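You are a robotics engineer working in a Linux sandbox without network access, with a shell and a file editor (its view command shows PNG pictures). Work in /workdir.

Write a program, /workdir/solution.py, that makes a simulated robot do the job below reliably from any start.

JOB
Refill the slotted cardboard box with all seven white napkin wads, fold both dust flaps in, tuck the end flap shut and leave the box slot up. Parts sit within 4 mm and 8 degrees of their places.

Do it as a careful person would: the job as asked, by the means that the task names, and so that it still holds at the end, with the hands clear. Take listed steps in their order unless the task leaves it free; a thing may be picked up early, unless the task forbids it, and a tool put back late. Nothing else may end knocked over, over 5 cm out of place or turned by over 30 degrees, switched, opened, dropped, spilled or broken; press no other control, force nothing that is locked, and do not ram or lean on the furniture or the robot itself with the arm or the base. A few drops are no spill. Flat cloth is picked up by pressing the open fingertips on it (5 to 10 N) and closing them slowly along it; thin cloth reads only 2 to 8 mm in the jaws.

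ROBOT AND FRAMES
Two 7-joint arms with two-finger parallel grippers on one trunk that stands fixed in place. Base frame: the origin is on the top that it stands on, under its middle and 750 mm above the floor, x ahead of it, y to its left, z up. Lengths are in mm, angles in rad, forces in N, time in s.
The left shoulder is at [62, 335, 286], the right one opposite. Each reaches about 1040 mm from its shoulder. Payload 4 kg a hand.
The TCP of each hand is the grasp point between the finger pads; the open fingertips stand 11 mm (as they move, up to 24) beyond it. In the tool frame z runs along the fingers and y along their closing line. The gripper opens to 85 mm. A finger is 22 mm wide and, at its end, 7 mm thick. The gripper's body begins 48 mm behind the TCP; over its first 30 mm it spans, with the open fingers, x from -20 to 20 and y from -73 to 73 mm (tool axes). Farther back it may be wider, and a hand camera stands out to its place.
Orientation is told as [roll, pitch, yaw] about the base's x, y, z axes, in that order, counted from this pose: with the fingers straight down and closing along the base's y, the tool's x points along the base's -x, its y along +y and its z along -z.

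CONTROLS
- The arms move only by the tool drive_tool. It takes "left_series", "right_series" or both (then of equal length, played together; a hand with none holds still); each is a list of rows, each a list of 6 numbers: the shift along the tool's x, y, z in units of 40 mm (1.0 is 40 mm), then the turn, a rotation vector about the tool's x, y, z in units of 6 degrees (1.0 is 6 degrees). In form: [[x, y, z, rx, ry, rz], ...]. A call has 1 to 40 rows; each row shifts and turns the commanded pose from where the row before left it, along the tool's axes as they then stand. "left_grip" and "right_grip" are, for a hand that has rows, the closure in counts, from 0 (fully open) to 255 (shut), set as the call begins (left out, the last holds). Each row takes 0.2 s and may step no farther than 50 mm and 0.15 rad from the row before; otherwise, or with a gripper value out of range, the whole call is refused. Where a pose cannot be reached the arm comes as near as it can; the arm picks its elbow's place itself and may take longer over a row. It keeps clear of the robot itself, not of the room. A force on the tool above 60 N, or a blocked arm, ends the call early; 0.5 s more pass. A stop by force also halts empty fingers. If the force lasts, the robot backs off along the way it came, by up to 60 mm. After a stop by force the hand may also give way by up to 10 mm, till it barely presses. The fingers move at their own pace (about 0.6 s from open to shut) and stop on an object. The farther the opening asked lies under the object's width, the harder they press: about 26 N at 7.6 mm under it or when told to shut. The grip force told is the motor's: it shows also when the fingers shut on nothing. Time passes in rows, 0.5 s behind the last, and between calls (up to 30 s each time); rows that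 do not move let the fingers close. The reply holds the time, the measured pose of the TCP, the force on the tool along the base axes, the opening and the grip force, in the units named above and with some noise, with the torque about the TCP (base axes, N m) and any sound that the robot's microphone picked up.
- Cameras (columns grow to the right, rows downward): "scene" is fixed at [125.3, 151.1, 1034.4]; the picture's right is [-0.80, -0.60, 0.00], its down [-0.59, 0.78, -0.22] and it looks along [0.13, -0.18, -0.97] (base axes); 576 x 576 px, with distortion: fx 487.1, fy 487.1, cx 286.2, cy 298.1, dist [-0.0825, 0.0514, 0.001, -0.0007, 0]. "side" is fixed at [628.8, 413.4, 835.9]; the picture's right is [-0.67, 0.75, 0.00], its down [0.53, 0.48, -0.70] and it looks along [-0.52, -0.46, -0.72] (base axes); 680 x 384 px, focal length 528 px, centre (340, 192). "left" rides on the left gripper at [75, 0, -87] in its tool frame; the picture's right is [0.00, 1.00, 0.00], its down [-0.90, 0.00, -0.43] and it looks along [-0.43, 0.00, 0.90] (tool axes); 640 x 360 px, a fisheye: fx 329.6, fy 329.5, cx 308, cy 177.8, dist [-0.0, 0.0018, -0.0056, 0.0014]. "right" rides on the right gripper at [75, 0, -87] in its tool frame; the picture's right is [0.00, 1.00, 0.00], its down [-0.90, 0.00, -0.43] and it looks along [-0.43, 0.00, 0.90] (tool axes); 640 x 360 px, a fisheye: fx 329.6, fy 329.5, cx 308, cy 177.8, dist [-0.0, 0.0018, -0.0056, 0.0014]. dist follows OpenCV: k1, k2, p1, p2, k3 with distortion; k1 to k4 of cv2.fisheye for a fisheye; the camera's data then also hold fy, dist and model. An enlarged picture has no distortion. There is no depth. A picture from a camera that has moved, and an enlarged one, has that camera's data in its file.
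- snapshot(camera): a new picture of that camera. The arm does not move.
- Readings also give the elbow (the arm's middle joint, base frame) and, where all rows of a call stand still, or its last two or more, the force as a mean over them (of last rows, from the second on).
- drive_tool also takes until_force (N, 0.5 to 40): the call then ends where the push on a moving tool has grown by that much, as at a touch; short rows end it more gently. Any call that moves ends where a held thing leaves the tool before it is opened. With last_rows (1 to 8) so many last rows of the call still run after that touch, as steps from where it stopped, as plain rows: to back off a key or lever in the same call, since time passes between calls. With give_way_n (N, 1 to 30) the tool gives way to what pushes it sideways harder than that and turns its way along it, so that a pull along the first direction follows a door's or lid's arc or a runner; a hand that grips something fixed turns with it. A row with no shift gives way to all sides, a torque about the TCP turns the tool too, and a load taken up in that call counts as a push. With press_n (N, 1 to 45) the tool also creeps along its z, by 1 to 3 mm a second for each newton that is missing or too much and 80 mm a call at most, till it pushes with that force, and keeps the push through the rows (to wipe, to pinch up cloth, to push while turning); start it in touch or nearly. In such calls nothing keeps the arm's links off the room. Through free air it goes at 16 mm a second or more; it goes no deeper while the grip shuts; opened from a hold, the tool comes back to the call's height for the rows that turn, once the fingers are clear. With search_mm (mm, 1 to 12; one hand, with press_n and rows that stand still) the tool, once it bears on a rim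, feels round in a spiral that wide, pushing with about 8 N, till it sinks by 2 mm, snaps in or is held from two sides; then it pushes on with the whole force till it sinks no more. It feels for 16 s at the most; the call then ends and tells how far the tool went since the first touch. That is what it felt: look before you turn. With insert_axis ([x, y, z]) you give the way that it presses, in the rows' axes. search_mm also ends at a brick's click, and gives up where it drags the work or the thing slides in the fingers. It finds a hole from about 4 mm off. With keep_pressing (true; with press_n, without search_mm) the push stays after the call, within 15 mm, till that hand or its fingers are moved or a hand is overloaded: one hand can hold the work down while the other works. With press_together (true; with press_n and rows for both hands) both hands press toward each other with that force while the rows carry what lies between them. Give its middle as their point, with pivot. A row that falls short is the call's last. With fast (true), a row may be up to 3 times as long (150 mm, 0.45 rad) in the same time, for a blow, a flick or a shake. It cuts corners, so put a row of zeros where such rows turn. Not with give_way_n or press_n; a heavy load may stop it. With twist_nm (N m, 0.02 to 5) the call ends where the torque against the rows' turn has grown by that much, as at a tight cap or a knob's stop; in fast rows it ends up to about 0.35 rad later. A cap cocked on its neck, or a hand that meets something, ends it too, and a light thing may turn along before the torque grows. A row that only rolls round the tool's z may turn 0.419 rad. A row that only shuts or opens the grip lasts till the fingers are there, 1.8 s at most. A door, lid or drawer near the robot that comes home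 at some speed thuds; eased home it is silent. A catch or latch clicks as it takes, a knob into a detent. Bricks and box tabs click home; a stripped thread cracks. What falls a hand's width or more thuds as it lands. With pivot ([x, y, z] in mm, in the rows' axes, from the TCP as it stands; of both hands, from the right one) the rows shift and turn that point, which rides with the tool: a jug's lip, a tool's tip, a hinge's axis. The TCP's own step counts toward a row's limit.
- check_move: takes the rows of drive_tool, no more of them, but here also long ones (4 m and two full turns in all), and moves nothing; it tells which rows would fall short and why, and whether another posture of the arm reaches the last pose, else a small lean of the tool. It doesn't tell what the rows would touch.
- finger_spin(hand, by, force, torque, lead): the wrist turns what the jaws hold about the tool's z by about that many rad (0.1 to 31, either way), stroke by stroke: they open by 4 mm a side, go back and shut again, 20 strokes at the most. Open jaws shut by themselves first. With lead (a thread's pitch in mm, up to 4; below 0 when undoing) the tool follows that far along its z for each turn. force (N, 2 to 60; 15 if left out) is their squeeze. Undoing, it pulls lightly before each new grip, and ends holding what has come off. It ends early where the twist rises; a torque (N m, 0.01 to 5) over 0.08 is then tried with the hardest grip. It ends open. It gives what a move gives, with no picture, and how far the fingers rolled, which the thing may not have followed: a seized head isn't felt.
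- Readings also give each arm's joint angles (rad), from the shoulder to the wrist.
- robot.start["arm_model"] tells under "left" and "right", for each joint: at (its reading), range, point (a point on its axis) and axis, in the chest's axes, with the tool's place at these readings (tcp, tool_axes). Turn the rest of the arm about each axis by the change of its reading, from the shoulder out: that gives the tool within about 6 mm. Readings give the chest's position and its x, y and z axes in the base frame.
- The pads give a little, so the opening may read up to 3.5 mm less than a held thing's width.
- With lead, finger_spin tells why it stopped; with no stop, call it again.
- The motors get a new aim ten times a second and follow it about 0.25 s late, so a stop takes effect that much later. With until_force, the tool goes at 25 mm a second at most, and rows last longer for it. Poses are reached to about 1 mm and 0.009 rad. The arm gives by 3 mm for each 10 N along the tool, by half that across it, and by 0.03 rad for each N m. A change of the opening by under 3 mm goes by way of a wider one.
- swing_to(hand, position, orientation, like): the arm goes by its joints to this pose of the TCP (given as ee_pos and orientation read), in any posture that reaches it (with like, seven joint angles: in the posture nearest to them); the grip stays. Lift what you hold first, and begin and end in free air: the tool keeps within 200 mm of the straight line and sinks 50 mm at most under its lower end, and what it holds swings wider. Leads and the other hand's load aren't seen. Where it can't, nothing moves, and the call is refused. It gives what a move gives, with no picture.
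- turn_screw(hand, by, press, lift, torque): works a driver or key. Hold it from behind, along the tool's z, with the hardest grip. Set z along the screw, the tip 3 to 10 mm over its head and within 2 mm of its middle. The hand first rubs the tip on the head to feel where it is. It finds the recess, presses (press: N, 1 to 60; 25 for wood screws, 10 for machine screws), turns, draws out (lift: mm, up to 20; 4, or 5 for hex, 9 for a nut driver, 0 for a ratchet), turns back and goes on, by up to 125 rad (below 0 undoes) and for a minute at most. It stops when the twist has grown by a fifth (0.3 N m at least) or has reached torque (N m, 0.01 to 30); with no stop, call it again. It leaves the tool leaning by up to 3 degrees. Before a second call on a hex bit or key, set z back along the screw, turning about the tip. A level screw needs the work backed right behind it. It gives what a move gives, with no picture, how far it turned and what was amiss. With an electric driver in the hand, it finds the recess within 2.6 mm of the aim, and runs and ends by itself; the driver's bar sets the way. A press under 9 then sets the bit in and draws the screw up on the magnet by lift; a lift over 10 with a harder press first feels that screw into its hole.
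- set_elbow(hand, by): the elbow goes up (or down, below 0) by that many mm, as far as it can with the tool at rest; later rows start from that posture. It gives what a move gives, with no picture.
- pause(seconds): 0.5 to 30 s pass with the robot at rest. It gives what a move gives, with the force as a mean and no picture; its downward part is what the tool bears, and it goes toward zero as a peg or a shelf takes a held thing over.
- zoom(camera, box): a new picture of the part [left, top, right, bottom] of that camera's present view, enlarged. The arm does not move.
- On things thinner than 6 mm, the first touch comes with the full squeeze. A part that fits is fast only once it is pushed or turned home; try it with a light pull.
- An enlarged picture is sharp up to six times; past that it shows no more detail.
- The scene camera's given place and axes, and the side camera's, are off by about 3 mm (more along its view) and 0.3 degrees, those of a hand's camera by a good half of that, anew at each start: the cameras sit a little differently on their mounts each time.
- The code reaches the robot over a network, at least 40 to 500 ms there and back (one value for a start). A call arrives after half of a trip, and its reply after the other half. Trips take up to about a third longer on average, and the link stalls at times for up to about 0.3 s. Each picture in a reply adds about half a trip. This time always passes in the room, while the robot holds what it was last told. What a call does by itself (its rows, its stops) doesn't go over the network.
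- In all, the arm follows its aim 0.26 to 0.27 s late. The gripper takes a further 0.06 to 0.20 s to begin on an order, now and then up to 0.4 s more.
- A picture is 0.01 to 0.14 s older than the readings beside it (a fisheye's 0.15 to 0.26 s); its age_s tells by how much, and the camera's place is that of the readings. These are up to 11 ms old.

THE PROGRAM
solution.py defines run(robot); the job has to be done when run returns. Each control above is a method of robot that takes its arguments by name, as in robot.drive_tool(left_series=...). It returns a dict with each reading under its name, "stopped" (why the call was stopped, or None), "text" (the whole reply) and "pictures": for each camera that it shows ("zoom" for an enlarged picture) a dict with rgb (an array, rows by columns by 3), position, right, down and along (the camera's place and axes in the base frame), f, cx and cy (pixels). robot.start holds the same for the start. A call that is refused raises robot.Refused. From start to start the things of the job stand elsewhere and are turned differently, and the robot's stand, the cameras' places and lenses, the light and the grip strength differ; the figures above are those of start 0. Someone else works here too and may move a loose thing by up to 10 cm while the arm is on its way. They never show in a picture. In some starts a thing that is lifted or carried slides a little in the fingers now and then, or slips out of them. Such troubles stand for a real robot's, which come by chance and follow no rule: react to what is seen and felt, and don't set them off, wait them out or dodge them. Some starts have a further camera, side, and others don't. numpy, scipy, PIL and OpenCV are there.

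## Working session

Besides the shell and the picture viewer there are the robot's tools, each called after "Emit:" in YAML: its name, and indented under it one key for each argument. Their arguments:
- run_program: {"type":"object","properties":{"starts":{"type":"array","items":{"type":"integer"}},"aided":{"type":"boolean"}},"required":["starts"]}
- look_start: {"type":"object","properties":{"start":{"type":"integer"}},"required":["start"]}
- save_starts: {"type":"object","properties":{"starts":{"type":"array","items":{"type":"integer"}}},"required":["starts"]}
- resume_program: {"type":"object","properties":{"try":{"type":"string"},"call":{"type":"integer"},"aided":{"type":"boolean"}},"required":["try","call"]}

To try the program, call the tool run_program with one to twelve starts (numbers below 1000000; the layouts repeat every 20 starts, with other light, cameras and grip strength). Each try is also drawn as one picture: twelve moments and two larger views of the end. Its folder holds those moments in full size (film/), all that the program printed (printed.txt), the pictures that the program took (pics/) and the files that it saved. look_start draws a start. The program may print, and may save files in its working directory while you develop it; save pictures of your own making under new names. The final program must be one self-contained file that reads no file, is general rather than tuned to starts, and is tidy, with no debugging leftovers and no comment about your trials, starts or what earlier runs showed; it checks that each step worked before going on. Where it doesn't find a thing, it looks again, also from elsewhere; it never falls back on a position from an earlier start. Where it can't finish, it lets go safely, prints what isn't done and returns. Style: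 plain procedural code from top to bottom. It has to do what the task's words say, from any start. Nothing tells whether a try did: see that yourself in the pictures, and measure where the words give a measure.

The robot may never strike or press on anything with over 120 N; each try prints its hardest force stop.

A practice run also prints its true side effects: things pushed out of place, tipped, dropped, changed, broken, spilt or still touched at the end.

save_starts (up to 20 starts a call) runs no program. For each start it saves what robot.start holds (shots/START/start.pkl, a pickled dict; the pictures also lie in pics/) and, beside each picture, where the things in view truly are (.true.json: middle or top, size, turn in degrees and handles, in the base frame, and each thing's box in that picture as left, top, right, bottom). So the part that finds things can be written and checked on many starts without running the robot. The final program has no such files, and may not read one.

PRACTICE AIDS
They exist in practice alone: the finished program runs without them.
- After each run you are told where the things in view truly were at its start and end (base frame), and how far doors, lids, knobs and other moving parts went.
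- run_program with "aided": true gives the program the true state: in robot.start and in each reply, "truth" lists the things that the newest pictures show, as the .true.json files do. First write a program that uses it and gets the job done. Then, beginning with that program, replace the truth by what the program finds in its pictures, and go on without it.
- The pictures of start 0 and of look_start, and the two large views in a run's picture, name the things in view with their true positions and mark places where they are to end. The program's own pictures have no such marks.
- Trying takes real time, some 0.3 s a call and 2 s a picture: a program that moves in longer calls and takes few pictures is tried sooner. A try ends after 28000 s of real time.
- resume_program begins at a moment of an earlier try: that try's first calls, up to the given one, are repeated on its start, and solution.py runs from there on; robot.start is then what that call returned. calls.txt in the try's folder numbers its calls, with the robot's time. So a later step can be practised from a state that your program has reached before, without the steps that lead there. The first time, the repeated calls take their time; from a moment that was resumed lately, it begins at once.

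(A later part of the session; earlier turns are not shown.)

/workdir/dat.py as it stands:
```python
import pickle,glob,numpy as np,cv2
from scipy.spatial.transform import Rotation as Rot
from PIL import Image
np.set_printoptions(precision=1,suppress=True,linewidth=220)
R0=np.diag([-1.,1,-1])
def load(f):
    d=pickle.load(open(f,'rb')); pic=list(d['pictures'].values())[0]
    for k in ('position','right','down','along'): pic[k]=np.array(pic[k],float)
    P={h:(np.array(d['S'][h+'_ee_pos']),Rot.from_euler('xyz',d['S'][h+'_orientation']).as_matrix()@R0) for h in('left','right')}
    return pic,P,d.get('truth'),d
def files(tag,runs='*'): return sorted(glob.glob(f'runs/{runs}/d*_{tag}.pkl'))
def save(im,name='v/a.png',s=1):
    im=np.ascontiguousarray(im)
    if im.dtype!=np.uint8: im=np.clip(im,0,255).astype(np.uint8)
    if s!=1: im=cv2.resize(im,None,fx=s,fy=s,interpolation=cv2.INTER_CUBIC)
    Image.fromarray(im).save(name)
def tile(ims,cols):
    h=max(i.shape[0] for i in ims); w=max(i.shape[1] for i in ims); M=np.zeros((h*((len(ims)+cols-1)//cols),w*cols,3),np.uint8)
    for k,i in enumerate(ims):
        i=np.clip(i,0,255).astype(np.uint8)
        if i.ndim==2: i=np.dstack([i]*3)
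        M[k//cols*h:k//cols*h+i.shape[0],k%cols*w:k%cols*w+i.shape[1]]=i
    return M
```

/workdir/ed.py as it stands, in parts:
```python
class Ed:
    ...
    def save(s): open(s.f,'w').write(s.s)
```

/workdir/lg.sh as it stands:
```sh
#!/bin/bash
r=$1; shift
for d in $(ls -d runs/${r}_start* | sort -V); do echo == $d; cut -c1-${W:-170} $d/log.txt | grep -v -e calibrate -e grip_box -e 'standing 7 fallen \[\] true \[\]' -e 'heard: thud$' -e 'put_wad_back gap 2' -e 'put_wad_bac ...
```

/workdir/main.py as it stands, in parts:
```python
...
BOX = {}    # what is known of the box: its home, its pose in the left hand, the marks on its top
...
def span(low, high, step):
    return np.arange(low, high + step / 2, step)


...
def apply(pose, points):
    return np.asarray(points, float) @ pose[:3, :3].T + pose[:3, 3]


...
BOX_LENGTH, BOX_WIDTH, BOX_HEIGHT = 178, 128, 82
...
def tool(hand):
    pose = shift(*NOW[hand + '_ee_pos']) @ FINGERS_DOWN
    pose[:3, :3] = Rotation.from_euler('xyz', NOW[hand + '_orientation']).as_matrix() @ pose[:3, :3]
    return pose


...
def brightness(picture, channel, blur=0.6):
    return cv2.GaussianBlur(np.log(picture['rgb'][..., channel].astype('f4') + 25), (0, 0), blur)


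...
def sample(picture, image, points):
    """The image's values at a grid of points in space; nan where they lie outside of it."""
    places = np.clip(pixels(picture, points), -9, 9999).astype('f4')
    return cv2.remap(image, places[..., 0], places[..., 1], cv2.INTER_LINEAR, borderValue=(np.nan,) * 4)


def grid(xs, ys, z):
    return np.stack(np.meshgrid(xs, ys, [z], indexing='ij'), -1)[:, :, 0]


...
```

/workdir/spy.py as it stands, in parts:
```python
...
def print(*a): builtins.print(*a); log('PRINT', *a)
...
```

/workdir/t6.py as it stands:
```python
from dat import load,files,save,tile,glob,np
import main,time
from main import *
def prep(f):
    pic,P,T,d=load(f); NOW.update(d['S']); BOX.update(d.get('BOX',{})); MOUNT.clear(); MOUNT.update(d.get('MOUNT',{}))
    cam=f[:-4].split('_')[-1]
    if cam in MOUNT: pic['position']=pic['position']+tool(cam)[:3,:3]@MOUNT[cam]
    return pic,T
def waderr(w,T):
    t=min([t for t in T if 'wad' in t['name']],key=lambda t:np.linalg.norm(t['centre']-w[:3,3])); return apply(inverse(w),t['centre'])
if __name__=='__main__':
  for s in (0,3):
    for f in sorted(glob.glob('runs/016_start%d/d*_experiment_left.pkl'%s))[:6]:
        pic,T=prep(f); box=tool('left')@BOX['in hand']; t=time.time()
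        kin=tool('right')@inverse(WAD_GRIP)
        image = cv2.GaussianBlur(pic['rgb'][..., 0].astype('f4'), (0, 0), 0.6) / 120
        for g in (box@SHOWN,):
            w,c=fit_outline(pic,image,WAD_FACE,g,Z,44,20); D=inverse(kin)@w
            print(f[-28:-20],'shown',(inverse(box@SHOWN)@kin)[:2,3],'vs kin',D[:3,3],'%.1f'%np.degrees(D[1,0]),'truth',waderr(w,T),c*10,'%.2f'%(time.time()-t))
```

Emit:
run_program:
  starts: [58,59,60,61,62,63,64,65,66,67]
  aided: true

```text
start 58: the program ran to its end; ended at 415 s after 196 calls; force stops 0; side effects: none; picture: runs/046_start58/film.png
truly, at the start (base frame, mm): slotted cardboard box middle [180.0, 80.0, 41.0], turned 88.0 degrees; white napkin wad middle [396.0, -211.0, 61.0], turned 81.0 degrees; white napkin wad middle [354.0, -204.0, 61.0], turned 81.0 degrees; white napkin wad middle [313.0, -198.0, 61.0], turned 81.0 degrees; white napkin wad middle [271.0, -192.0, 61.0], turned 81.0 degrees; white napkin wad middle [230.0, -185.0, 61.0], turned 81.0 degrees; white napkin wad middle [188.0, -179.0, 61.0], turned 81.0 degrees; white napkin wad middle [146.0, -172.0, 61.0], turned 81.0 degrees; front dust flap middle [243.0, -28.0, 39.0], turned to 111.0 degrees (shut 0.0, open 120.0); wooden peg rack middle [271.0, -192.0, 28.0], turned 81.0 degrees
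truly, at the end (base frame, mm): slotted cardboard box middle [181.0, 83.0, 41.0], turned 88.0 degrees; white napkin wad middle [177.0, 96.0, 6.0], turned -92.0 degrees; white napkin wad middle [175.0, 96.0, 15.0], turned -92.0 degrees; white napkin wad middle [174.0, 96.0, 23.0], turned -92.0 degrees; white napkin wad middle [181.0, 96.0, 31.0], turned -92.0 degrees; white napkin wad middle [176.0, 96.0, 40.0], turned -92.0 degrees; white napkin wad middle [180.0, 96.0, 48.0], turned -92.0 degrees; white napkin wad middle [189.0, 96.0, 57.0], turned -92.0 degrees; tuck tab middle [179.0, 1.0, 79.0], turned to 3.1 degrees (shut 0.0, open 80.0); box end flap middle [179.0, -8.0, 42.0], turned to -0.0 degrees (shut 0.0, open 90.0); rear dust flap middle [135.0, -4.0, 39.0], turned to 1.5 degrees (shut 0.0, open 120.0); wooden peg rack middle [273.0, -191.0, 28.0], turned 82.0 degrees; artificial rose bunch middle [-156.0, 195.0, 129.0], turned 90.0 degrees; flower pot middle [-178.0, 172.0, 40.0], turned 102.0 degrees
truly, parts that move: front dust flap turns from 0 (shut) to 120 (open) degrees: 111 at the start, -2.1 to 111 on the way, 1.5 at the end; box end flap turns from 0 (shut) to 90 (open) degrees: 61.4 at the start, -0 to 75 on the way, -0 at the end; tuck tab turns from 0 (shut) to 80 (open) degrees: 45 at the start, -24.3 to 45 on the way, 3.1 at the end; rear dust flap turns from 0 (shut) to 120 (open) degrees: 111.1 at the start, 1.5 to 111.1 on the way, 1.5 at the end
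The box is filled, shut and lies slot up.

start 59: the program ran to its end; ended at 432 s after 207 calls; force stops 0; side effects: none; picture: runs/046_start59/film.png
truly, at the start (base frame, mm): slotted cardboard box middle [230.0, 30.0, 41.0], turned 88.0 degrees; white napkin wad middle [435.0, -319.0, 61.0], turned 70.0 degrees; white napkin wad middle [395.0, -304.0, 61.0], turned 70.0 degrees; white napkin wad middle [356.0, -290.0, 61.0], turned 70.0 degrees; white napkin wad middle [316.0, -275.0, 61.0], turned 70.0 degrees; white napkin wad middle [277.0, -261.0, 61.0], turned 70.0 degrees; white napkin wad middle [237.0, -247.0, 61.0], turned 70.0 degrees; white napkin wad middle [198.0, -232.0, 61.0], turned 70.0 degrees; wooden peg rack middle [316.0, -275.0, 28.0], turned 70.0 degrees; front dust flap middle [294.0, -78.0, 39.0], turned to 111.0 degrees (shut 0.0, open 120.0); tuck tab middle [224.0, -128.0, 46.0], turned to 45.0 degrees (shut 0.0, open 80.0); box end flap middle [226.0, -94.0, 20.0], turned to 61.4 degrees (shut 0.0, open 90.0)
truly, at the end (base frame, mm): slotted cardboard box middle [230.0, 29.0, 41.0], turned 88.0 degrees; white napkin wad middle [238.0, 42.0, 6.0], turned -92.0 degrees; white napkin wad middle [237.0, 42.0, 15.0], turned -92.0 degrees; white napkin wad middle [222.0, 43.0, 23.0], turned -92.0 degrees; white napkin wad middle [236.0, 42.0, 31.0], turned -92.0 degrees; white napkin wad middle [228.0, 43.0, 40.0], turned -92.0 degrees; white napkin wad middle [237.0, 42.0, 48.0], turned -92.0 degrees; white napkin wad middle [239.0, 42.0, 57.0], turned -92.0 degrees; tuck tab middle [227.0, -53.0, 79.0], turned to 3.1 degrees (shut 0.0, open 80.0); box end flap middle [226.0, -61.0, 42.0], turned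 to -0.0 degrees (shut 0.0, open 90.0); front dust flap middle [270.0, -60.0, 39.0], turned to 1.5 degrees (shut 0.0, open 120.0); rear dust flap middle [183.0, -57.0, 39.0], turned to 1.5 degrees (shut 0.0, open 120.0); wooden peg rack middle [321.0, -276.0, 28.0], turned 72.0 degrees; artificial rose bunch middle [-106.0, 145.0, 129.0], turned 90.0 degrees; flower pot middle [-128.0, 122.0, 40.0], turned 102.0 degrees
truly, parts that move: front dust flap turns from 0 (shut) to 120 (open) degrees: 111 at the start, 0.8 to 111 on the way, 1.5 at the end; tuck tab turns from 0 (shut) to 80 (open) degrees: 45 at the start, -25.9 to 45 on the way, 3.1 at the end; box end flap turns from 0 (shut) to 90 (open) degrees: 61.4 at the start, -0 to 75 on the way, -0 at the end; rear dust flap turns from 0 (shut) to 120 (open) degrees: 111.1 at the start, 1.5 to 111.1 on the way, 1.5 at the end
The box is filled, shut and lies slot up.

start 60: the program ran to its end; ended at 491 s after 206 calls; force stops 0; side effects: none; picture: runs/046_start60/film.png
truly, at the start (base frame, mm): slotted cardboard box middle [180.0, 81.0, 41.0], turned 88.0 degrees; white napkin wad middle [388.0, -145.0, 61.0], turned 92.0 degrees; white napkin wad middle [346.0, -147.0, 61.0], turned 92.0 degrees; white napkin wad middle [304.0, -148.0, 61.0], turned 92.0 degrees; white napkin wad middle [262.0, -149.0, 61.0], turned 92.0 degrees; white napkin wad middle [220.0, -156.0, 61.0], turned 91.0 degrees; white napkin wad middle [178.0, -153.0, 61.0], turned 92.0 degrees; white napkin wad middle [136.0, -152.0, 61.0], turned 92.0 degrees; front dust flap middle [244.0, -27.0, 39.0], turned to 111.6 degrees (shut 0.0, open 120.0); wooden peg rack middle [262.0, -149.0, 28.0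], turned 92.0 degrees
truly, at the end (base frame, mm): slotted cardboard box middle [180.0, 83.0, 41.0], turned 88.0 degrees; white napkin wad middle [189.0, 95.0, 6.0], turned -92.0 degrees; white napkin wad middle [188.0, 95.0, 15.0], turned -92.0 degrees; white napkin wad middle [186.0, 95.0, 23.0], turned -92.0 degrees; white napkin wad middle [184.0, 96.0, 31.0], turned -92.0 degrees; white napkin wad middle [173.0, 96.0, 40.0], turned -92.0 degrees; white napkin wad middle [184.0, 96.0, 48.0], turned -92.0 degrees; white napkin wad middle [188.0, 95.0, 57.0], turned -92.0 degrees; tuck tab middle [177.0, 1.0, 79.0], turned to 3.1 degrees (shut 0.0, open 80.0); box end flap middle [177.0, -8.0, 42.0], turned to -0.0 degrees (shut 0.0, open 90.0); front dust flap middle [220.0, -7.0, 39.0], turned to 1.5 degrees (shut 0.0, open 120.0); wooden peg rack middle [272.0, -149.0, 28.0], turned 92.0 degrees; artificial rose bunch middle [-157.0, 195.0, 129.0], turned 90.0 degrees; flower pot middle [-178.0, 172.0, 40.0], turned 102.0 degrees
truly, parts that move: front dust flap turns from 0 (shut) to 120 (open) degrees: 111.6 at the start, 0 to 111.7 on the way, 1.5 at the end; box end flap turns from 0 (shut) to 90 (open) degrees: 60.5 at the start, -0 to 75 on the way, -0 at the end; tuck tab turns from 0 (shut) to 80 (open) degrees: 41.9 at the start, -17.8 to 44.9 on the way, 3.1 at the end; rear dust flap turns from 0 (shut) to 120 (open) degrees: 111.7 at the start, 1.4 to 111.7 on the way, 1.5 at the end
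The box is filled, shut and lies slot up.

start 61: the program ran to its end; ended at 430 s after 202 calls; force stops 0; side effects: none; picture: runs/046_start61/film.png
truly, at the start (base frame, mm): slotted cardboard box middle [180.0, 80.0, 41.0], turned 88.0 degrees; white napkin wad middle [402.0, -305.0, 61.0], turned 77.0 degrees; white napkin wad middle [361.0, -296.0, 61.0], turned 77.0 degrees; white napkin wad middle [320.0, -286.0, 61.0], turned 77.0 degrees; white napkin wad middle [279.0, -277.0, 61.0], turned 77.0 degrees; white napkin wad middle [238.0, -267.0, 61.0], turned 77.0 degrees; white napkin wad middle [197.0, -257.0, 61.0], turned 77.0 degrees; white napkin wad middle [156.0, -248.0, 61.0], turned 77.0 degrees; front dust flap middle [243.0, -28.0, 39.0], turned to 111.0 degrees (shut 0.0, open 120.0); tuck tab middle [174.0, -79.0, 46.0], turned to 45.0 degrees (shut 0.0, open 80.0)
truly, at the end (base frame, mm): slotted cardboard box middle [181.0, 82.0, 41.0], turned 88.0 degrees; white napkin wad middle [176.0, 95.0, 6.0], turned -92.0 degrees; white napkin wad middle [180.0, 95.0, 15.0], turned -92.0 degrees; white napkin wad middle [189.0, 95.0, 23.0], turned -92.0 degrees; white napkin wad middle [182.0, 95.0, 31.0], turned -92.0 degrees; white napkin wad middle [189.0, 95.0, 40.0], turned -92.0 degrees; white napkin wad middle [174.0, 95.0, 48.0], turned -92.0 degrees; white napkin wad middle [181.0, 95.0, 57.0], turned -92.0 degrees; tuck tab middle [178.0, 0.0, 79.0], turned to 3.1 degrees (shut 0.0, open 80.0); front dust flap middle [221.0, -7.0, 39.0], turned to 1.5 degrees (shut 0.0, open 120.0); box end flap middle [178.0, -8.0, 42.0], turned to -0.0 degrees (shut 0.0, open 90.0); rear dust flap middle [134.0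, -5.0, 39.0], turned to 1.5 degrees (shut 0.0, open 120.0); wooden peg rack middle [284.0, -277.0, 28.0], turned 78.0 degrees; artificial rose bunch middle [-156.0, 195.0, 129.0], turned 90.0 degrees; flower pot middle [-178.0, 172.0, 40.0], turned 102.0 degrees
truly, parts that move: front dust flap turns from 0 (shut) to 120 (open) degrees: 111 at the start, 0 to 111 on the way, 1.5 at the end; tuck tab turns from 0 (shut) to 80 (open) degrees: 45 at the start, -22.1 to 45 on the way, 3.1 at the end; box end flap turns from 0 (shut) to 90 (open) degrees: 61.4 at the start, -0 to 75 on the way, -0 at the end; rear dust flap turns from 0 (shut) to 120 (open) degrees: 111.1 at the start, 1.5 to 111.1 on the way, 1.5 at the end
The box is filled, shut and lies slot up.

start 62: the program ran to its end; ended at 427 s after 207 calls; force stops 0; side effects: none; picture: runs/046_start62/film.png
truly, at the start (base frame, mm): slotted cardboard box middle [180.0, 80.0, 41.0], turned 88.0 degrees; white napkin wad middle [394.0, -223.0, 61.0], turned 86.0 degrees; white napkin wad middle [352.0, -220.0, 61.0], turned 86.0 degrees; white napkin wad middle [310.0, -217.0, 61.0], turned 86.0 degrees; white napkin wad middle [268.0, -214.0, 61.0], turned 86.0 degrees; white napkin wad middle [226.0, -211.0, 61.0], turned 86.0 degrees; white napkin wad middle [184.0, -208.0, 61.0], turned 86.0 degrees; white napkin wad middle [143.0, -205.0, 61.0], turned 86.0 degrees; front dust flap middle [243.0, -28.0, 39.0], turned to 111.0 degrees (shut 0.0, open 120.0)
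truly, at the end (base frame, mm): slotted cardboard box middle [181.0, 83.0, 41.0], turned 87.0 degrees; white napkin wad middle [177.0, 95.0, 6.0], turned -93.0 degrees; white napkin wad middle [190.0, 95.0, 15.0], turned -93.0 degrees; white napkin wad middle [180.0, 95.0, 23.0], turned -93.0 degrees; white napkin wad middle [184.0, 95.0, 31.0], turned -93.0 degrees; white napkin wad middle [184.0, 95.0, 40.0], turned -93.0 degrees; white napkin wad middle [190.0, 95.0, 48.0], turned -93.0 degrees; white napkin wad middle [190.0, 95.0, 57.0], turned -93.0 degrees; tuck tab middle [177.0, 1.0, 79.0], turned to 3.1 degrees (shut 0.0, open 80.0); box end flap middle [177.0, -8.0, 42.0], turned to -0.0 degrees (shut 0.0, open 90.0); front dust flap middle [220.0, -8.0, 39.0], turned to 1.5 degrees (shut 0.0, open 120.0); rear dust flap middle [133.0, -3.0, 39.0], turned to 1.5 degrees (shut 0.0, open 120.0); wooden peg rack middle [280.0, -215.0, 28.0], turned 86.0 degrees; artificial rose bunch middle [-156.0, 195.0, 129.0], turned 90.0 degrees; flower pot middle [-178.0, 172.0, 40.0], turned 102.0 degrees
truly, parts that move: front dust flap turns from 0 (shut) to 120 (open) degrees: 111 at the start, -0.9 to 111 on the way, 1.5 at the end; box end flap turns from 0 (shut) to 90 (open) degrees: 61.4 at the start, -0 to 75 on the way, -0 at the end; tuck tab turns from 0 (shut) to 80 (open) degrees: 45 at the start, -19.7 to 45 on the way, 3.1 at the end; rear dust flap turns from 0 (shut) to 120 (open) degrees: 111.1 at the start, -2.7 to 111.1 on the way, 1.5 at the end
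The box is filled, shut and lies slot up.

start 63: the program ran to its end; ended at 417 s after 198 calls; force stops 0; side effects: none; picture: runs/046_start63/film.png
truly, at the start (base frame, mm): slotted cardboard box middle [230.0, 80.0, 41.0], turned 88.0 degrees; white napkin wad middle [455.0, -184.0, 61.0], turned 87.0 degrees; white napkin wad middle [413.0, -181.0, 61.0], turned 87.0 degrees; white napkin wad middle [371.0, -179.0, 61.0], turned 87.0 degrees; white napkin wad middle [329.0, -177.0, 61.0], turned 87.0 degrees; white napkin wad middle [287.0, -175.0, 61.0], turned 87.0 degrees; white napkin wad middle [246.0, -173.0, 61.0], turned 87.0 degrees; white napkin wad middle [204.0, -170.0, 61.0], turned 87.0 degrees; front dust flap middle [293.0, -28.0, 39.0], turned to 111.0 degrees (shut 0.0, open 120.0); wooden peg rack middle [329.0, -177.0, 28.0], turned 87.0 degrees; tuck tab middle [224.0, -78.0, 46.0], turned to 45.0 degrees (shut 0.0, open 80.0); box end flap middle [226.0, -44.0, 20.0], turned to 61.4 degrees (shut 0.0, open 90.0); rear dust flap middle [159.0, -23.0, 39.0], turned to 111.1 degrees (shut 0.0, open 120.0)
truly, at the end (base frame, mm): slotted cardboard box middle [230.0, 83.0, 41.0], turned 88.0 degrees; white napkin wad middle [230.0, 96.0, 6.0], turned -92.0 degrees; white napkin wad middle [222.0, 96.0, 15.0], turned -92.0 degrees; white napkin wad middle [229.0, 96.0, 23.0], turned -92.0 degrees; white napkin wad middle [232.0, 96.0, 31.0], turned -92.0 degrees; white napkin wad middle [238.0, 96.0, 40.0], turned -92.0 degrees; white napkin wad middle [225.0, 96.0, 48.0], turned -92.0 degrees; white napkin wad middle [239.0, 95.0, 57.0], turned -92.0 degrees; tuck tab middle [227.0, 1.0, 79.0],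 turned to 3.1 degrees (shut 0.0, open 80.0); front dust flap middle [271.0, -7.0, 39.0], turned to 1.5 degrees (shut 0.0, open 120.0); box end flap middle [227.0, -7.0, 42.0], turned to -0.0 degrees (shut 0.0, open 90.0); rear dust flap middle [184.0, -4.0, 39.0], turned to 1.5 degrees (shut 0.0, open 120.0); wooden peg rack middle [339.0, -177.0, 28.0], turned 88.0 degrees; artificial rose bunch middle [-107.0, 195.0, 129.0], turned 90.0 degrees; flower pot middle [-128.0, 172.0, 40.0], turned 102.0 degrees
truly, parts that move: front dust flap turns from 0 (shut) to 120 (open) degrees: 111 at the start, 1.3 to 111 on the way, 1.5 at the end; tuck tab turns from 0 (shut) to 80 (open) degrees: 45 at the start, -25.5 to 45 on the way, 3.1 at the end; box end flap turns from 0 (shut) to 90 (open) degrees: 61.4 at the start, -0 to 75.1 on the way, -0 at the end; rear dust flap turns from 0 (shut) to 120 (open) degrees: 111.1 at the start, -3 to 111.1 on the way, 1.5 at the end
The box is filled, shut and lies slot up.

start 64: the program ran to its end; ended at 404 s after 196 calls; force stops 0; side effects: none; picture: runs/046_start64/film.png
truly, at the start (base frame, mm): slotted cardboard box middle [180.0, 80.0, 41.0], turned 88.0 degrees; white napkin wad middle [399.0, -204.0, 61.0], turned 89.0 degrees; white napkin wad middle [357.0, -203.0, 61.0], turned 89.0 degrees; white napkin wad middle [315.0, -203.0, 61.0], turned 89.0 degrees; white napkin wad middle [273.0, -202.0, 61.0], turned 89.0 degrees; white napkin wad middle [231.0, -201.0, 61.0], turned 89.0 degrees; white napkin wad middle [189.0, -201.0, 61.0], turned 89.0 degrees; white napkin wad middle [147.0, -200.0, 61.0], turned 89.0 degrees; wooden peg rack middle [273.0, -202.0, 28.0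], turned 89.0 degrees; front dust flap middle [243.0, -28.0, 39.0], turned to 111.0 degrees (shut 0.0, open 120.0)
truly, at the end (base frame, mm): slotted cardboard box middle [179.0, 80.0, 41.0], turned 88.0 degrees; white napkin wad middle [185.0, 93.0, 6.0], turned -92.0 degrees; white napkin wad middle [171.0, 94.0, 15.0], turned -92.0 degrees; white napkin wad middle [184.0, 93.0, 23.0], turned -92.0 degrees; white napkin wad middle [183.0, 93.0, 31.0], turned -92.0 degrees; white napkin wad middle [188.0, 93.0, 40.0], turned -92.0 degrees; white napkin wad middle [186.0, 93.0, 48.0], turned -92.0 degrees; white napkin wad middle [180.0, 93.0, 57.0], turned -92.0 degrees; box end flap middle [176.0, -10.0, 42.0], turned to -0.0 degrees (shut 0.0, open 90.0); front dust flap middle [219.0, -9.0, 39.0], turned to 1.5 degrees (shut 0.0, open 120.0); rear dust flap middle [132.0, -6.0, 39.0], turned to 1.5 degrees (shut 0.0, open 120.0); wooden peg rack middle [283.0, -202.0, 28.0], turned 90.0 degrees; artificial rose bunch middle [-157.0, 195.0, 129.0], turned 90.0 degrees; flower pot middle [-178.0, 172.0, 40.0], turned 102.0 degrees
truly, parts that move: front dust flap turns from 0 (shut) to 120 (open) degrees: 111 at the start, 1.5 to 111 on the way, 1.5 at the end; box end flap turns from 0 (shut) to 90 (open) degrees: 61.4 at the start, -0 to 75 on the way, -0 at the end; tuck tab turns from 0 (shut) to 80 (open) degrees: 45 at the start, -24.2 to 45 on the way, 3.1 at the end; rear dust flap turns from 0 (shut) to 120 (open) degrees: 111.1 at the start, -0.8 to 111.1 on the way, 1.5 at the end
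The box is filled, shut and lies slot up.

start 65: the program ran to its end; ended at 501 s after 238 calls; force stops 0; side effects: none; picture: runs/046_start65/film.png
truly, at the start (base frame, mm): slotted cardboard box middle [180.0, 80.0, 41.0], turned 88.0 degrees; white napkin wad middle [416.0, -255.0, 61.0], turned 89.0 degrees; white napkin wad middle [374.0, -255.0, 61.0], turned 89.0 degrees; white napkin wad middle [332.0, -254.0, 61.0], turned 89.0 degrees; white napkin wad middle [290.0, -254.0, 61.0], turned 89.0 degrees; white napkin wad middle [248.0, -254.0, 61.0], turned 89.0 degrees; white napkin wad middle [206.0, -253.0, 61.0], turned 89.0 degrees; white napkin wad middle [164.0, -253.0, 61.0], turned 89.0 degrees; front dust flap middle [243.0, -28.0, 39.0], turned to 111.0 degrees (shut 0.0, open 120.0); wooden peg rack middle [290.0, -254.0, 28.0], turned 89.0 degrees; tuck tab middle [174.0, -78.0, 46.0], turned to 45.0 degrees (shut 0.0, open 80.0)
truly, at the end (base frame, mm): slotted cardboard box middle [182.0, 82.0, 41.0], turned 88.0 degrees; white napkin wad middle [178.0, 95.0, 6.0], turned -92.0 degrees; white napkin wad middle [187.0, 95.0, 15.0], turned -92.0 degrees; white napkin wad middle [185.0, 95.0, 23.0], turned -92.0 degrees; white napkin wad middle [187.0, 95.0, 31.0], turned -92.0 degrees; white napkin wad middle [191.0, 95.0, 40.0], turned -92.0 degrees; white napkin wad middle [189.0, 95.0, 48.0], turned -92.0 degrees; white napkin wad middle [190.0, 95.0, 57.0], turned -92.0 degrees; tuck tab middle [179.0, 0.0, 79.0], turned to 3.1 degrees (shut 0.0, open 80.0); box end flap middle [179.0, -8.0, 42.0], turned to -0.0 degrees (shut 0.0, open 90.0); front dust flap middle [222.0, -8.0, 39.0], turned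 to 1.5 degrees (shut 0.0, open 120.0); rear dust flap middle [135.0, -4.0, 39.0], turned to 1.5 degrees (shut 0.0, open 120.0); wooden peg rack middle [283.0, -254.0, 28.0], turned 91.0 degrees; artificial rose bunch middle [-157.0, 195.0, 129.0], turned 90.0 degrees; flower pot middle [-178.0, 172.0, 40.0], turned 102.0 degrees
truly, parts that move: front dust flap turns from 0 (shut) to 120 (open) degrees: 111 at the start, 1.2 to 111 on the way, 1.5 at the end; tuck tab turns from 0 (shut) to 80 (open) degrees: 45 at the start, -28.9 to 45 on the way, 3.1 at the end; box end flap turns from 0 (shut) to 90 (open) degrees: 61.4 at the start, -0 to 74.9 on the way, -0 at the end; rear dust flap turns from 0 (shut) to 120 (open) degrees: 111.1 at the start, -1.6 to 111.1 on the way, 1.5 at the end
The box is filled, shut and lies slot up.

start 66: the program ran to its end; ended at 423 s after 200 calls; force stops 0; side effects: none; picture: runs/046_start66/film.png
truly, at the start (base frame, mm): slotted cardboard box middle [230.0, 30.0, 41.0], turned 88.0 degrees; white napkin wad middle [437.0, -290.0, 61.0], turned 85.0 degrees; white napkin wad middle [395.0, -287.0, 61.0], turned 85.0 degrees; white napkin wad middle [353.0, -283.0, 61.0], turned 85.0 degrees; white napkin wad middle [311.0, -280.0, 61.0], turned 85.0 degrees; white napkin wad middle [269.0, -276.0, 61.0], turned 85.0 degrees; white napkin wad middle [227.0, -272.0, 61.0], turned 85.0 degrees; white napkin wad middle [185.0, -269.0, 61.0], turned 85.0 degrees; wooden peg rack middle [311.0, -280.0, 28.0], turned 85.0 degrees; front dust flap middle [294.0, -78.0, 39.0], turned to 111.0 degrees (shut 0.0, open 120.0); tuck tab middle [224.0, -128.0, 46.0], turned to 45.0 degrees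 (shut 0.0, open 80.0); box end flap middle [226.0, -94.0, 20.0], turned to 61.4 degrees (shut 0.0, open 90.0); rear dust flap middle [159.0, -73.0, 39.0], turned to 111.1 degrees (shut 0.0, open 120.0)
truly, at the end (base frame, mm): slotted cardboard box middle [230.0, 32.0, 41.0], turned 88.0 degrees; white napkin wad middle [240.0, 45.0, 6.0], turned -92.0 degrees; white napkin wad middle [234.0, 45.0, 15.0], turned -92.0 degrees; white napkin wad middle [230.0, 45.0, 23.0], turned -92.0 degrees; white napkin wad middle [232.0, 45.0, 31.0], turned -92.0 degrees; white napkin wad middle [223.0, 45.0, 40.0], turned -92.0 degrees; white napkin wad middle [235.0, 45.0, 48.0], turned -92.0 degrees; white napkin wad middle [240.0, 45.0, 57.0], turned -92.0 degrees; tuck tab middle [228.0, -50.0, 79.0], turned to 3.1 degrees (shut 0.0, open 80.0); box end flap middle [227.0, -58.0, 42.0], turned to -0.0 degrees (shut 0.0, open 90.0); front dust flap middle [271.0, -57.0, 39.0], turned to 1.5 degrees (shut 0.0, open 120.0); rear dust flap middle [184.0, -54.0, 39.0], turned to 1.5 degrees (shut 0.0, open 120.0); wooden peg rack middle [314.0, -280.0, 28.0], turned 86.0 degrees; artificial rose bunch middle [-106.0, 145.0, 129.0], turned 90.0 degrees; flower pot middle [-128.0, 122.0, 40.0], turned 102.0 degrees
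truly, parts that move: front dust flap turns from 0 (shut) to 120 (open) degrees: 111 at the start, 1.5 to 111 on the way, 1.5 at the end; tuck tab turns from 0 (shut) to 80 (open) degrees: 45 at the start, -25.6 to 45 on the way, 3.1 at the end; box end flap turns from 0 (shut) to 90 (open) degrees: 61.4 at the start, -0 to 75 on the way, -0 at the end; rear dust flap turns from 0 (shut) to 120 (open) degrees: 111.1 at the start, 0.9 to 111.1 on the way, 1.5 at the end
The box is filled, shut and lies slot up.

start 67: the program ran to its end; ended at 417 s after 200 calls; force stops 0; side effects: none; picture: runs/046_start67/film.png
truly, at the start (base frame, mm): slotted cardboard box middle [230.0, 80.0, 41.0], turned 88.0 degrees; white napkin wad middle [457.0, -179.0, 61.0], turned 97.0 degrees; white napkin wad middle [416.0, -184.0, 61.0], turned 97.0 degrees; white napkin wad middle [374.0, -189.0, 61.0], turned 97.0 degrees; white napkin wad middle [332.0, -194.0, 61.0], turned 97.0 degrees; white napkin wad middle [291.0, -198.0, 61.0], turned 97.0 degrees; white napkin wad middle [249.0, -203.0, 61.0], turned 97.0 degrees; white napkin wad middle [207.0, -208.0, 61.0], turned 97.0 degrees; wooden peg rack middle [332.0, -194.0, 28.0], turned 97.0 degrees; front dust flap middle [293.0, -28.0, 39.0], turned to 111.0 degrees (shut 0.0, open 120.0); tuck tab middle [224.0, -79.0, 46.0], turned to 45.0 degrees (shut 0.0, open 80.0); box end flap middle [225.0, -44.0, 20.0], turned to 61.4 degrees (shut 0.0, open 90.0)
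truly, at the end (base frame, mm): slotted cardboard box middle [231.0, 82.0, 41.0], turned 88.0 degrees; white napkin wad middle [234.0, 95.0, 6.0], turned -92.0 degrees; white napkin wad middle [222.0, 95.0, 15.0], turned -92.0 degrees; white napkin wad middle [231.0, 95.0, 23.0], turned -92.0 degrees; white napkin wad middle [226.0, 95.0, 31.0], turned -92.0 degrees; white napkin wad middle [239.0, 95.0, 57.0], turned -92.0 degrees; box end flap middle [228.0, -9.0, 42.0], turned to -0.0 degrees (shut 0.0, open 90.0); front dust flap middle [271.0, -8.0, 39.0], turned to 1.5 degrees (shut 0.0, open 120.0); wooden peg rack middle [317.0, -195.0, 28.0], turned 99.0 degrees; artificial rose bunch middle [-106.0, 195.0, 129.0], turned 90.0 degrees; flower pot middle [-128.0, 172.0, 40.0], turned 102.0 degrees
truly, parts that move: front dust flap turns from 0 (shut) to 120 (open) degrees: 111 at the start, 0.1 to 111 on the way, 1.5 at the end; tuck tab turns from 0 (shut) to 80 (open) degrees: 45 at the start, -24.8 to 45 on the way, 3.1 at the end; box end flap turns from 0 (shut) to 90 (open) degrees: 61.4 at the start, -0 to 75.1 on the way, -0 at the end; rear dust flap turns from 0 (shut) to 120 (open) degrees: 111.1 at the start, -0.7 to 111.1 on the way, 1.5 at the end
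The box is filled, shut and lies slot up.
```

```bash
cd /workdir; W=190 N=20 ./lg.sh 046; awk 'length>120{print FILENAME": "FNR": "length}' main.py; python3 -m pyflakes main.py 2>&1 | head
```

```text
== runs/046_start58
414 END bo -0 fr 2 re 2 tu 3 0.9 1.9 2.9 3.9 4.9 5.9 6.9
== runs/046_start59
197 #103 measure_held_wad None 000000030204020
200 #105 measure_held_wad None 700000060503000
282 #145 measure_held_wad None 000000030204010
423 #202 track_box moved [ 0.6 -1.  -1.4] [-0.6 -0.7  0.1] c [ 0.4 -0.4 -0.1] hinge [ 0.8 -1.2  0.3] gap 48.1 29.5 bo -0 fr 2 re 2 tu 3
432 END bo -0 fr 2 re 2 tu 3 1.1 2.2 3.1 4.1 5.1 6.1 7.1
== runs/046_start60
490 END bo -0 fr 2 re 2 tu 3 0.9 1.9 2.9 3.9 5.0 6.0 6.9
== runs/046_start61
122 #66 measure_held_wad None 400000030100000
430 END bo -0 fr 2 re 2 tu 3 0.7 1.9 2.8 3.8 4.9 5.8 6.8
== runs/046_start62
 28 #20 track_box moved [ 2.4 -0.5  1.4] [-0.5 -1.8  0.2] c [ 1.   1.8 -0. ] hinge [1.3 2.  0.8] gap 48.2 39.8 bo 62 fr 111 re 111 tu 45
374 #187 seam_width 11.0 bo 1 fr 2 re 2 tu 2
379 #190 track_box moved [-0.2  2.4 -2. ] [1.  0.3 0.1] c [0.4 0.7 0.6] hinge [1.8 0.4 2.6] gap 47.3 39.9 bo 1 fr 2 re 2 tu 2
403 #198 seam_width 9.5 bo -0 fr 2 re 2 tu 3
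427 END bo -0 fr 2 re 2 tu 3 1.2 2.2 3.2 4.2 5.2 6.1 7.1
== runs/046_start63
417 END bo -0 fr 2 re 2 tu 3 0.9 2.0 3.0 4.0 5.0 6.0 7.0
== runs/046_start64
404 END bo -0 fr 2 re 2 tu 3 1.2 2.1 3.1 4.1 5.1 6.1 7.1
== runs/046_start65
118 #64 pinch r [ 373. -196.  229.] F [-0.3  0.8  0.6] gap 0.4  stopped in row 11 (right hand): the held thing left the tool; the commanded pose is now the measured one 
124 #66 pinch False at [ 374. -196.  103.] dir [-0.  -0.6 -0.8] gap 23.9
153 #88 survey standing 6 fallen [] true []
492 #233 track_box moved [-0.4 -2.1 -3.3] [-1. -0. -0.] c [0.6 1.7 0.2] hinge [0.7 2.3 0.3] gap 48.2 28.9 bo -0 fr 2 re 2 tu 3
501 END bo -0 fr 2 re 2 tu 3 1.1 2.0 3.0 4.0 5.1 6.0 7.0
== runs/046_start66
423 END bo -0 fr 2 re 2 tu 3 0.9 2.0 3.0 4.0 5.0 6.0 7.0
== runs/046_start67
417 END bo -0 fr 2 re 2 tu 3 0.8 1.9 2.9 3.9 5.0 6.0 6.9
main.py: 596: 121
main.py: 636: 123
main.py: 963: 127
python3.13: No module named pyflakes
```

```bash
cd /workdir && grep -H "seam_width" runs/*/log.txt | awk '{print $1,$2,$4,$6,$12}' | sed 's#runs/##; s#/log.txt:[0-9]*##' | awk '$3>=8.5 || $4>1' ; grep -h "seam_width" runs/*/log.txt | awk '{print $4}' | sort -n | uniq -c | tr '\n' ';'; ls runs/046_start62 | grep mouth
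```

```text
022_start19 #174 12.0 4 0
023_start29 #186 9.0 -0 3
036_start1 #321 8.5 -0 3
046_start62 #187 11.0 1 2
046_start62 #198 9.5 -0 3
      1 5.5;      7 6.5;     26 7.0;     12 7.5;      1 8.0;      1 8.5;      1 9.0;      1 9.5;      1 11.0;      1 12.0;d178_look_at_mouth_right.pkl
d187_look_at_mouth_right.pkl
d198_look_at_mouth_right.pkl
```

```bash
cd /workdir && cat > t28.py <<'E'
from t6 import *
ims=[]
for f in [glob.glob('runs/022_start19/d174*')[0],'runs/046_start62/d187_look_at_mouth_right.pkl','runs/046_start62/d198_look_at_mouth_right.pkl',sorted(glob.glob('runs/046_start58/d*mouth*'))[-1]]:
    pic,T=prep(f); box=tool('left')@BOX['in hand']
    strip=grid(span(-20,35,0.125),span(-70,70,0.25),BOX_HEIGHT)
    ims.append(np.hstack([cv2.resize(pic['rgb'][60:300,170:470],(550,441)),np.nan_to_num(sample(pic,pic['rgb'].astype('f4'),apply(box,strip)))]))
    s=grid(span(-8,25,1),span(-20,45,2),BOX_HEIGHT); print(f,(np.median(sample(pic,brightness(pic,1),apply(box,s)),axis=1)*10).round().astype(int).tolist())
save(tile(ims,2),s=0.7)
E
python3 t28.py; cat runs/022_start19/log.txt | tail -8 | cut -c1-200
```

```text
runs/022_start19/d174_look_at_mouth_right.pkl [36, 36, 36, 36, 36, 40, 46, 50, 52, 53, 53, 53, 53, 52, 50, 50, 50, 47, 41, 37, 36, 36, 37, 37, 37, 37, 37, 37, 37, 37, 37, 37, 37, 37]
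runs/046_start62/d187_look_at_mouth_right.pkl [36, 35, 37, 42, 48, 51, 52, 52, 52, 51, 49, 49, 50, 49, 44, 38, 36, 36, 36, 37, 37, 37, 37, 37, 37, 37, 37, 37, 37, 37, 37, 37, 37, 37]
runs/046_start62/d198_look_at_mouth_right.pkl [37, 42, 48, 50, 52, 52, 51, 49, 49, 50, 48, 43, 38, 36, 36, 37, 37, 37, 37, 37, 37, 37, 37, 37, 37, 37, 37, 37, 37, 37, 37, 37, 37, 39]
runs/046_start58/d187_look_at_mouth_right.pkl [37, 37, 37, 37, 38, 43, 49, 51, 51, 51, 52, 50, 45, 39, 37, 38, 38, 38, 38, 38, 38, 38, 38, 38, 38, 38, 38, 38, 38, 38, 38, 38, 38, 38]
349 #165 end_flap_angle 45.0 bo 45 fr 17 re 17 tu 45
349 #166 track_box moved [-0.1 -0.1 -0.2] [-0.1  0.1  0. ] c [-0.6 -1.8  0.8] hinge [ 0.  -1.5  1. ] gap 47.7 29.6 bo 45 fr 17 re 17 tu 45
365 #171 push_tab_in r [256. 192. 215.] F [0.5 1.  0.9] gap 19.8  stopped in row 3 (right hand): the held thing left the tool; the commanded pose is now the measured one 
373 #174 seam_width 12.0 bo 4 fr 3 re 3 tu 0
380 #177 track_box moved [-0.2 -0.2 -0.1] [ 0.1  0.  -0.1] c [-0.5 -2.  -0. ] hinge [ 0.  -1.4  0.1] gap 47.9 29.9 bo 4 fr 3 re 3 tu 0
404 #185 seam_width 6.5 bo -0 fr 2 re 2 tu 3
423 PRINT The box is filled, shut and lies slot up.
423 END bo -0 fr 2 re 2 tu 3 1.0 1.9 2.9 3.9 4.9 5.9 6.9
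```

View /workdir/v/a.png

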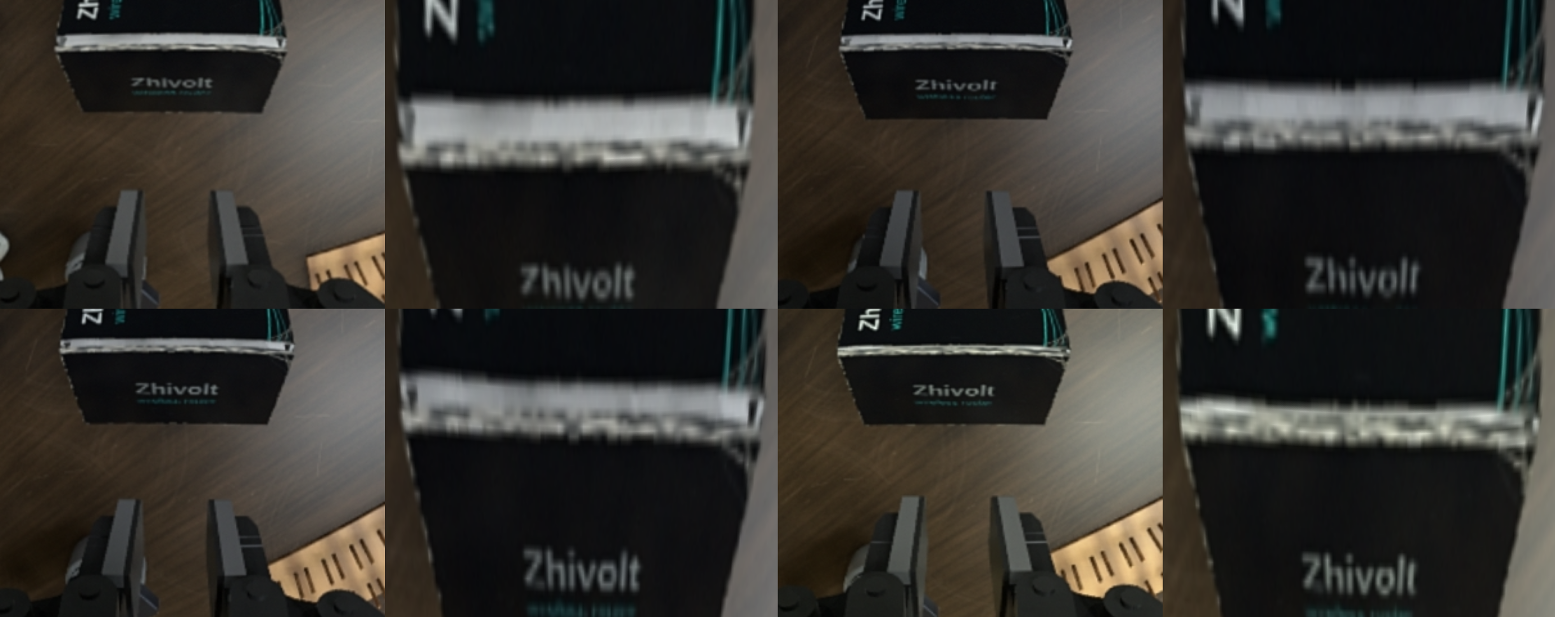

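```bash
cd /workdir && cat > t29.py <<'E'
from t6 import *
ims=[]
for r in ('046_start62','046_start58','046_start66','023_start29'):
    fs=sorted(glob.glob('runs/%s/d*_left.pkl'%r)); pic,T=prep(fs[-1]); box=BOX['home']
    strip=grid(span(-190,40,0.5),span(-80,80,0.5),BOX_HEIGHT)
    ims.append(np.nan_to_num(sample(pic,pic['rgb'].astype('f4'),apply(box,strip))))
    print(r,fs[-1][-25:],[(t['name'],t['centre'],t.get('now'),t.get('pivot')) for t in T if 'tab' in t['name'] or 'end flap' in t['name'] or 'slotted' in t['name']])
save(tile(ims,4))
E
python3 t29.py
```

```text
046_start62 207_put_box_back_left.pkl [('slotted cardboard box', [181.0, 83.0, 41.0], None, None), ('tuck tab', [177.0, 1.0, 79.0], 3.1, [177.0, -7.0, 79.0]), ('box end flap', [177.0, -8.0, 42.0], -0.0, [177.0, -7.0, 2.0])]
046_start58 196_put_box_back_left.pkl [('slotted cardboard box', [181.0, 83.0, 41.0], None, None), ('tuck tab', [179.0, 1.0, 79.0], 3.1, [179.0, -7.0, 79.0]), ('box end flap', [179.0, -8.0, 42.0], -0.0, [179.0, -7.0, 2.0])]
046_start66 200_put_box_back_left.pkl [('slotted cardboard box', [230.0, 32.0, 41.0], None, None), ('tuck tab', [228.0, -50.0, 79.0], 3.1, [227.0, -57.0, 79.0]), ('box end flap', [227.0, -58.0, 42.0], -0.0, [227.0, -57.0, 2.0])]
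023_start29 194_put_box_back_left.pkl [('slotted cardboard box', [229.0, 31.0, 41.0], None, None), ('tuck tab', [227.0, -51.0, 79.0], 3.1, [226.0, -58.0, 79.0]), ('box end flap', [226.0, -59.0, 42.0], -0.0, [226.0, -58.0, 2.0])]
```

View /workdir/v/a.png

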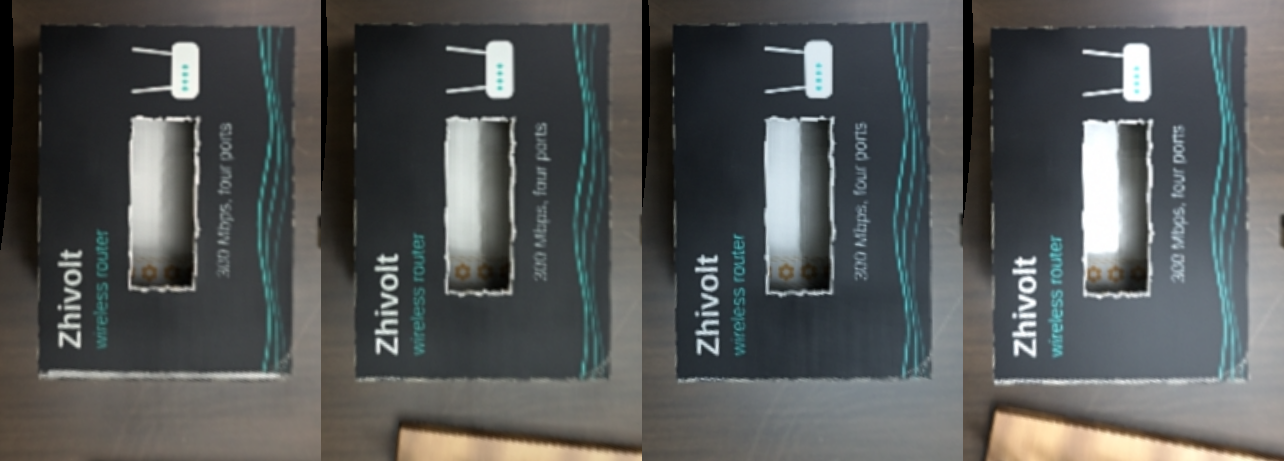

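```bash
cd /workdir && cat > t29.py <<'E'
from t6 import *
ims=[]
for r in ('046_start62','046_start58'):
    fs=sorted(glob.glob('runs/%s/d*_left.pkl'%r)); pic,T=prep(fs[-1]); home=BOX['home']
    f=sorted(glob.glob('runs/%s/d*approach_box_left.pkl'%r))[0]; pic,T=prep(f)
    strip=grid(span(-190,40,0.5),span(-80,80,0.5),BOX_HEIGHT)
    ims.append(np.nan_to_num(sample(pic,pic['rgb'].astype('f4'),apply(home,strip))))
    hs=sorted(glob.glob('runs/%s/d*held_box_left.pkl'%r))
    for f in (hs[1],hs[-4],hs[-3],hs[-2],hs[-1]):
        pic,T=prep(f); box=tool('left')@BOX['in hand']; print(f)
        ims.append(np.nan_to_num(sample(pic,pic['rgb'].astype('f4'),apply(box,strip))))
save(tile(ims,6),s=0.8)
E
python3 t29.py; grep -n "" runs/046_start62/calls.txt | sed -n '176,200p' | cut -c1-120
```

```text
runs/046_start62/d044_held_box_left.pkl
runs/046_start62/d164_held_box_left.pkl
runs/046_start62/d179_held_box_left.pkl
runs/046_start62/d190_held_box_left.pkl
runs/046_start62/d202_held_box_left.pkl
runs/046_start58/d044_held_box_left.pkl
runs/046_start58/d161_held_box_left.pkl
runs/046_start58/d164_held_box_left.pkl
runs/046_start58/d179_held_box_left.pkl
runs/046_start58/d191_held_box_left.pkl
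176:176 347.9 s drive_tool
177:177 349.7 s drive_tool
178:178 349.8 s snapshot
179:179 349.9 s snapshot
180:180 353.6 s drive_tool
181:181 355.7 s drive_tool
182:182 363.5 s drive_tool
183:183 365.1 s drive_tool
184:184 367.3 s drive_tool
185:185 369.9 s drive_tool
186:186 373.5 s drive_tool
187:187 373.6 s snapshot
188:188 375.0 s drive_tool
189:189 379.2 s drive_tool
190:190 379.3 s snapshot
191:191 383.0 s drive_tool
192:192 385.2 s drive_tool
193:193 392.8 s drive_tool
194:194 394.6 s drive_tool
195:195 396.6 s drive_tool
196:196 399.2 s drive_tool
197:197 402.8 s drive_tool
198:198 402.8 s snapshot
199:199 411.3 s drive_tool
200:200 412.5 s swing_to
```

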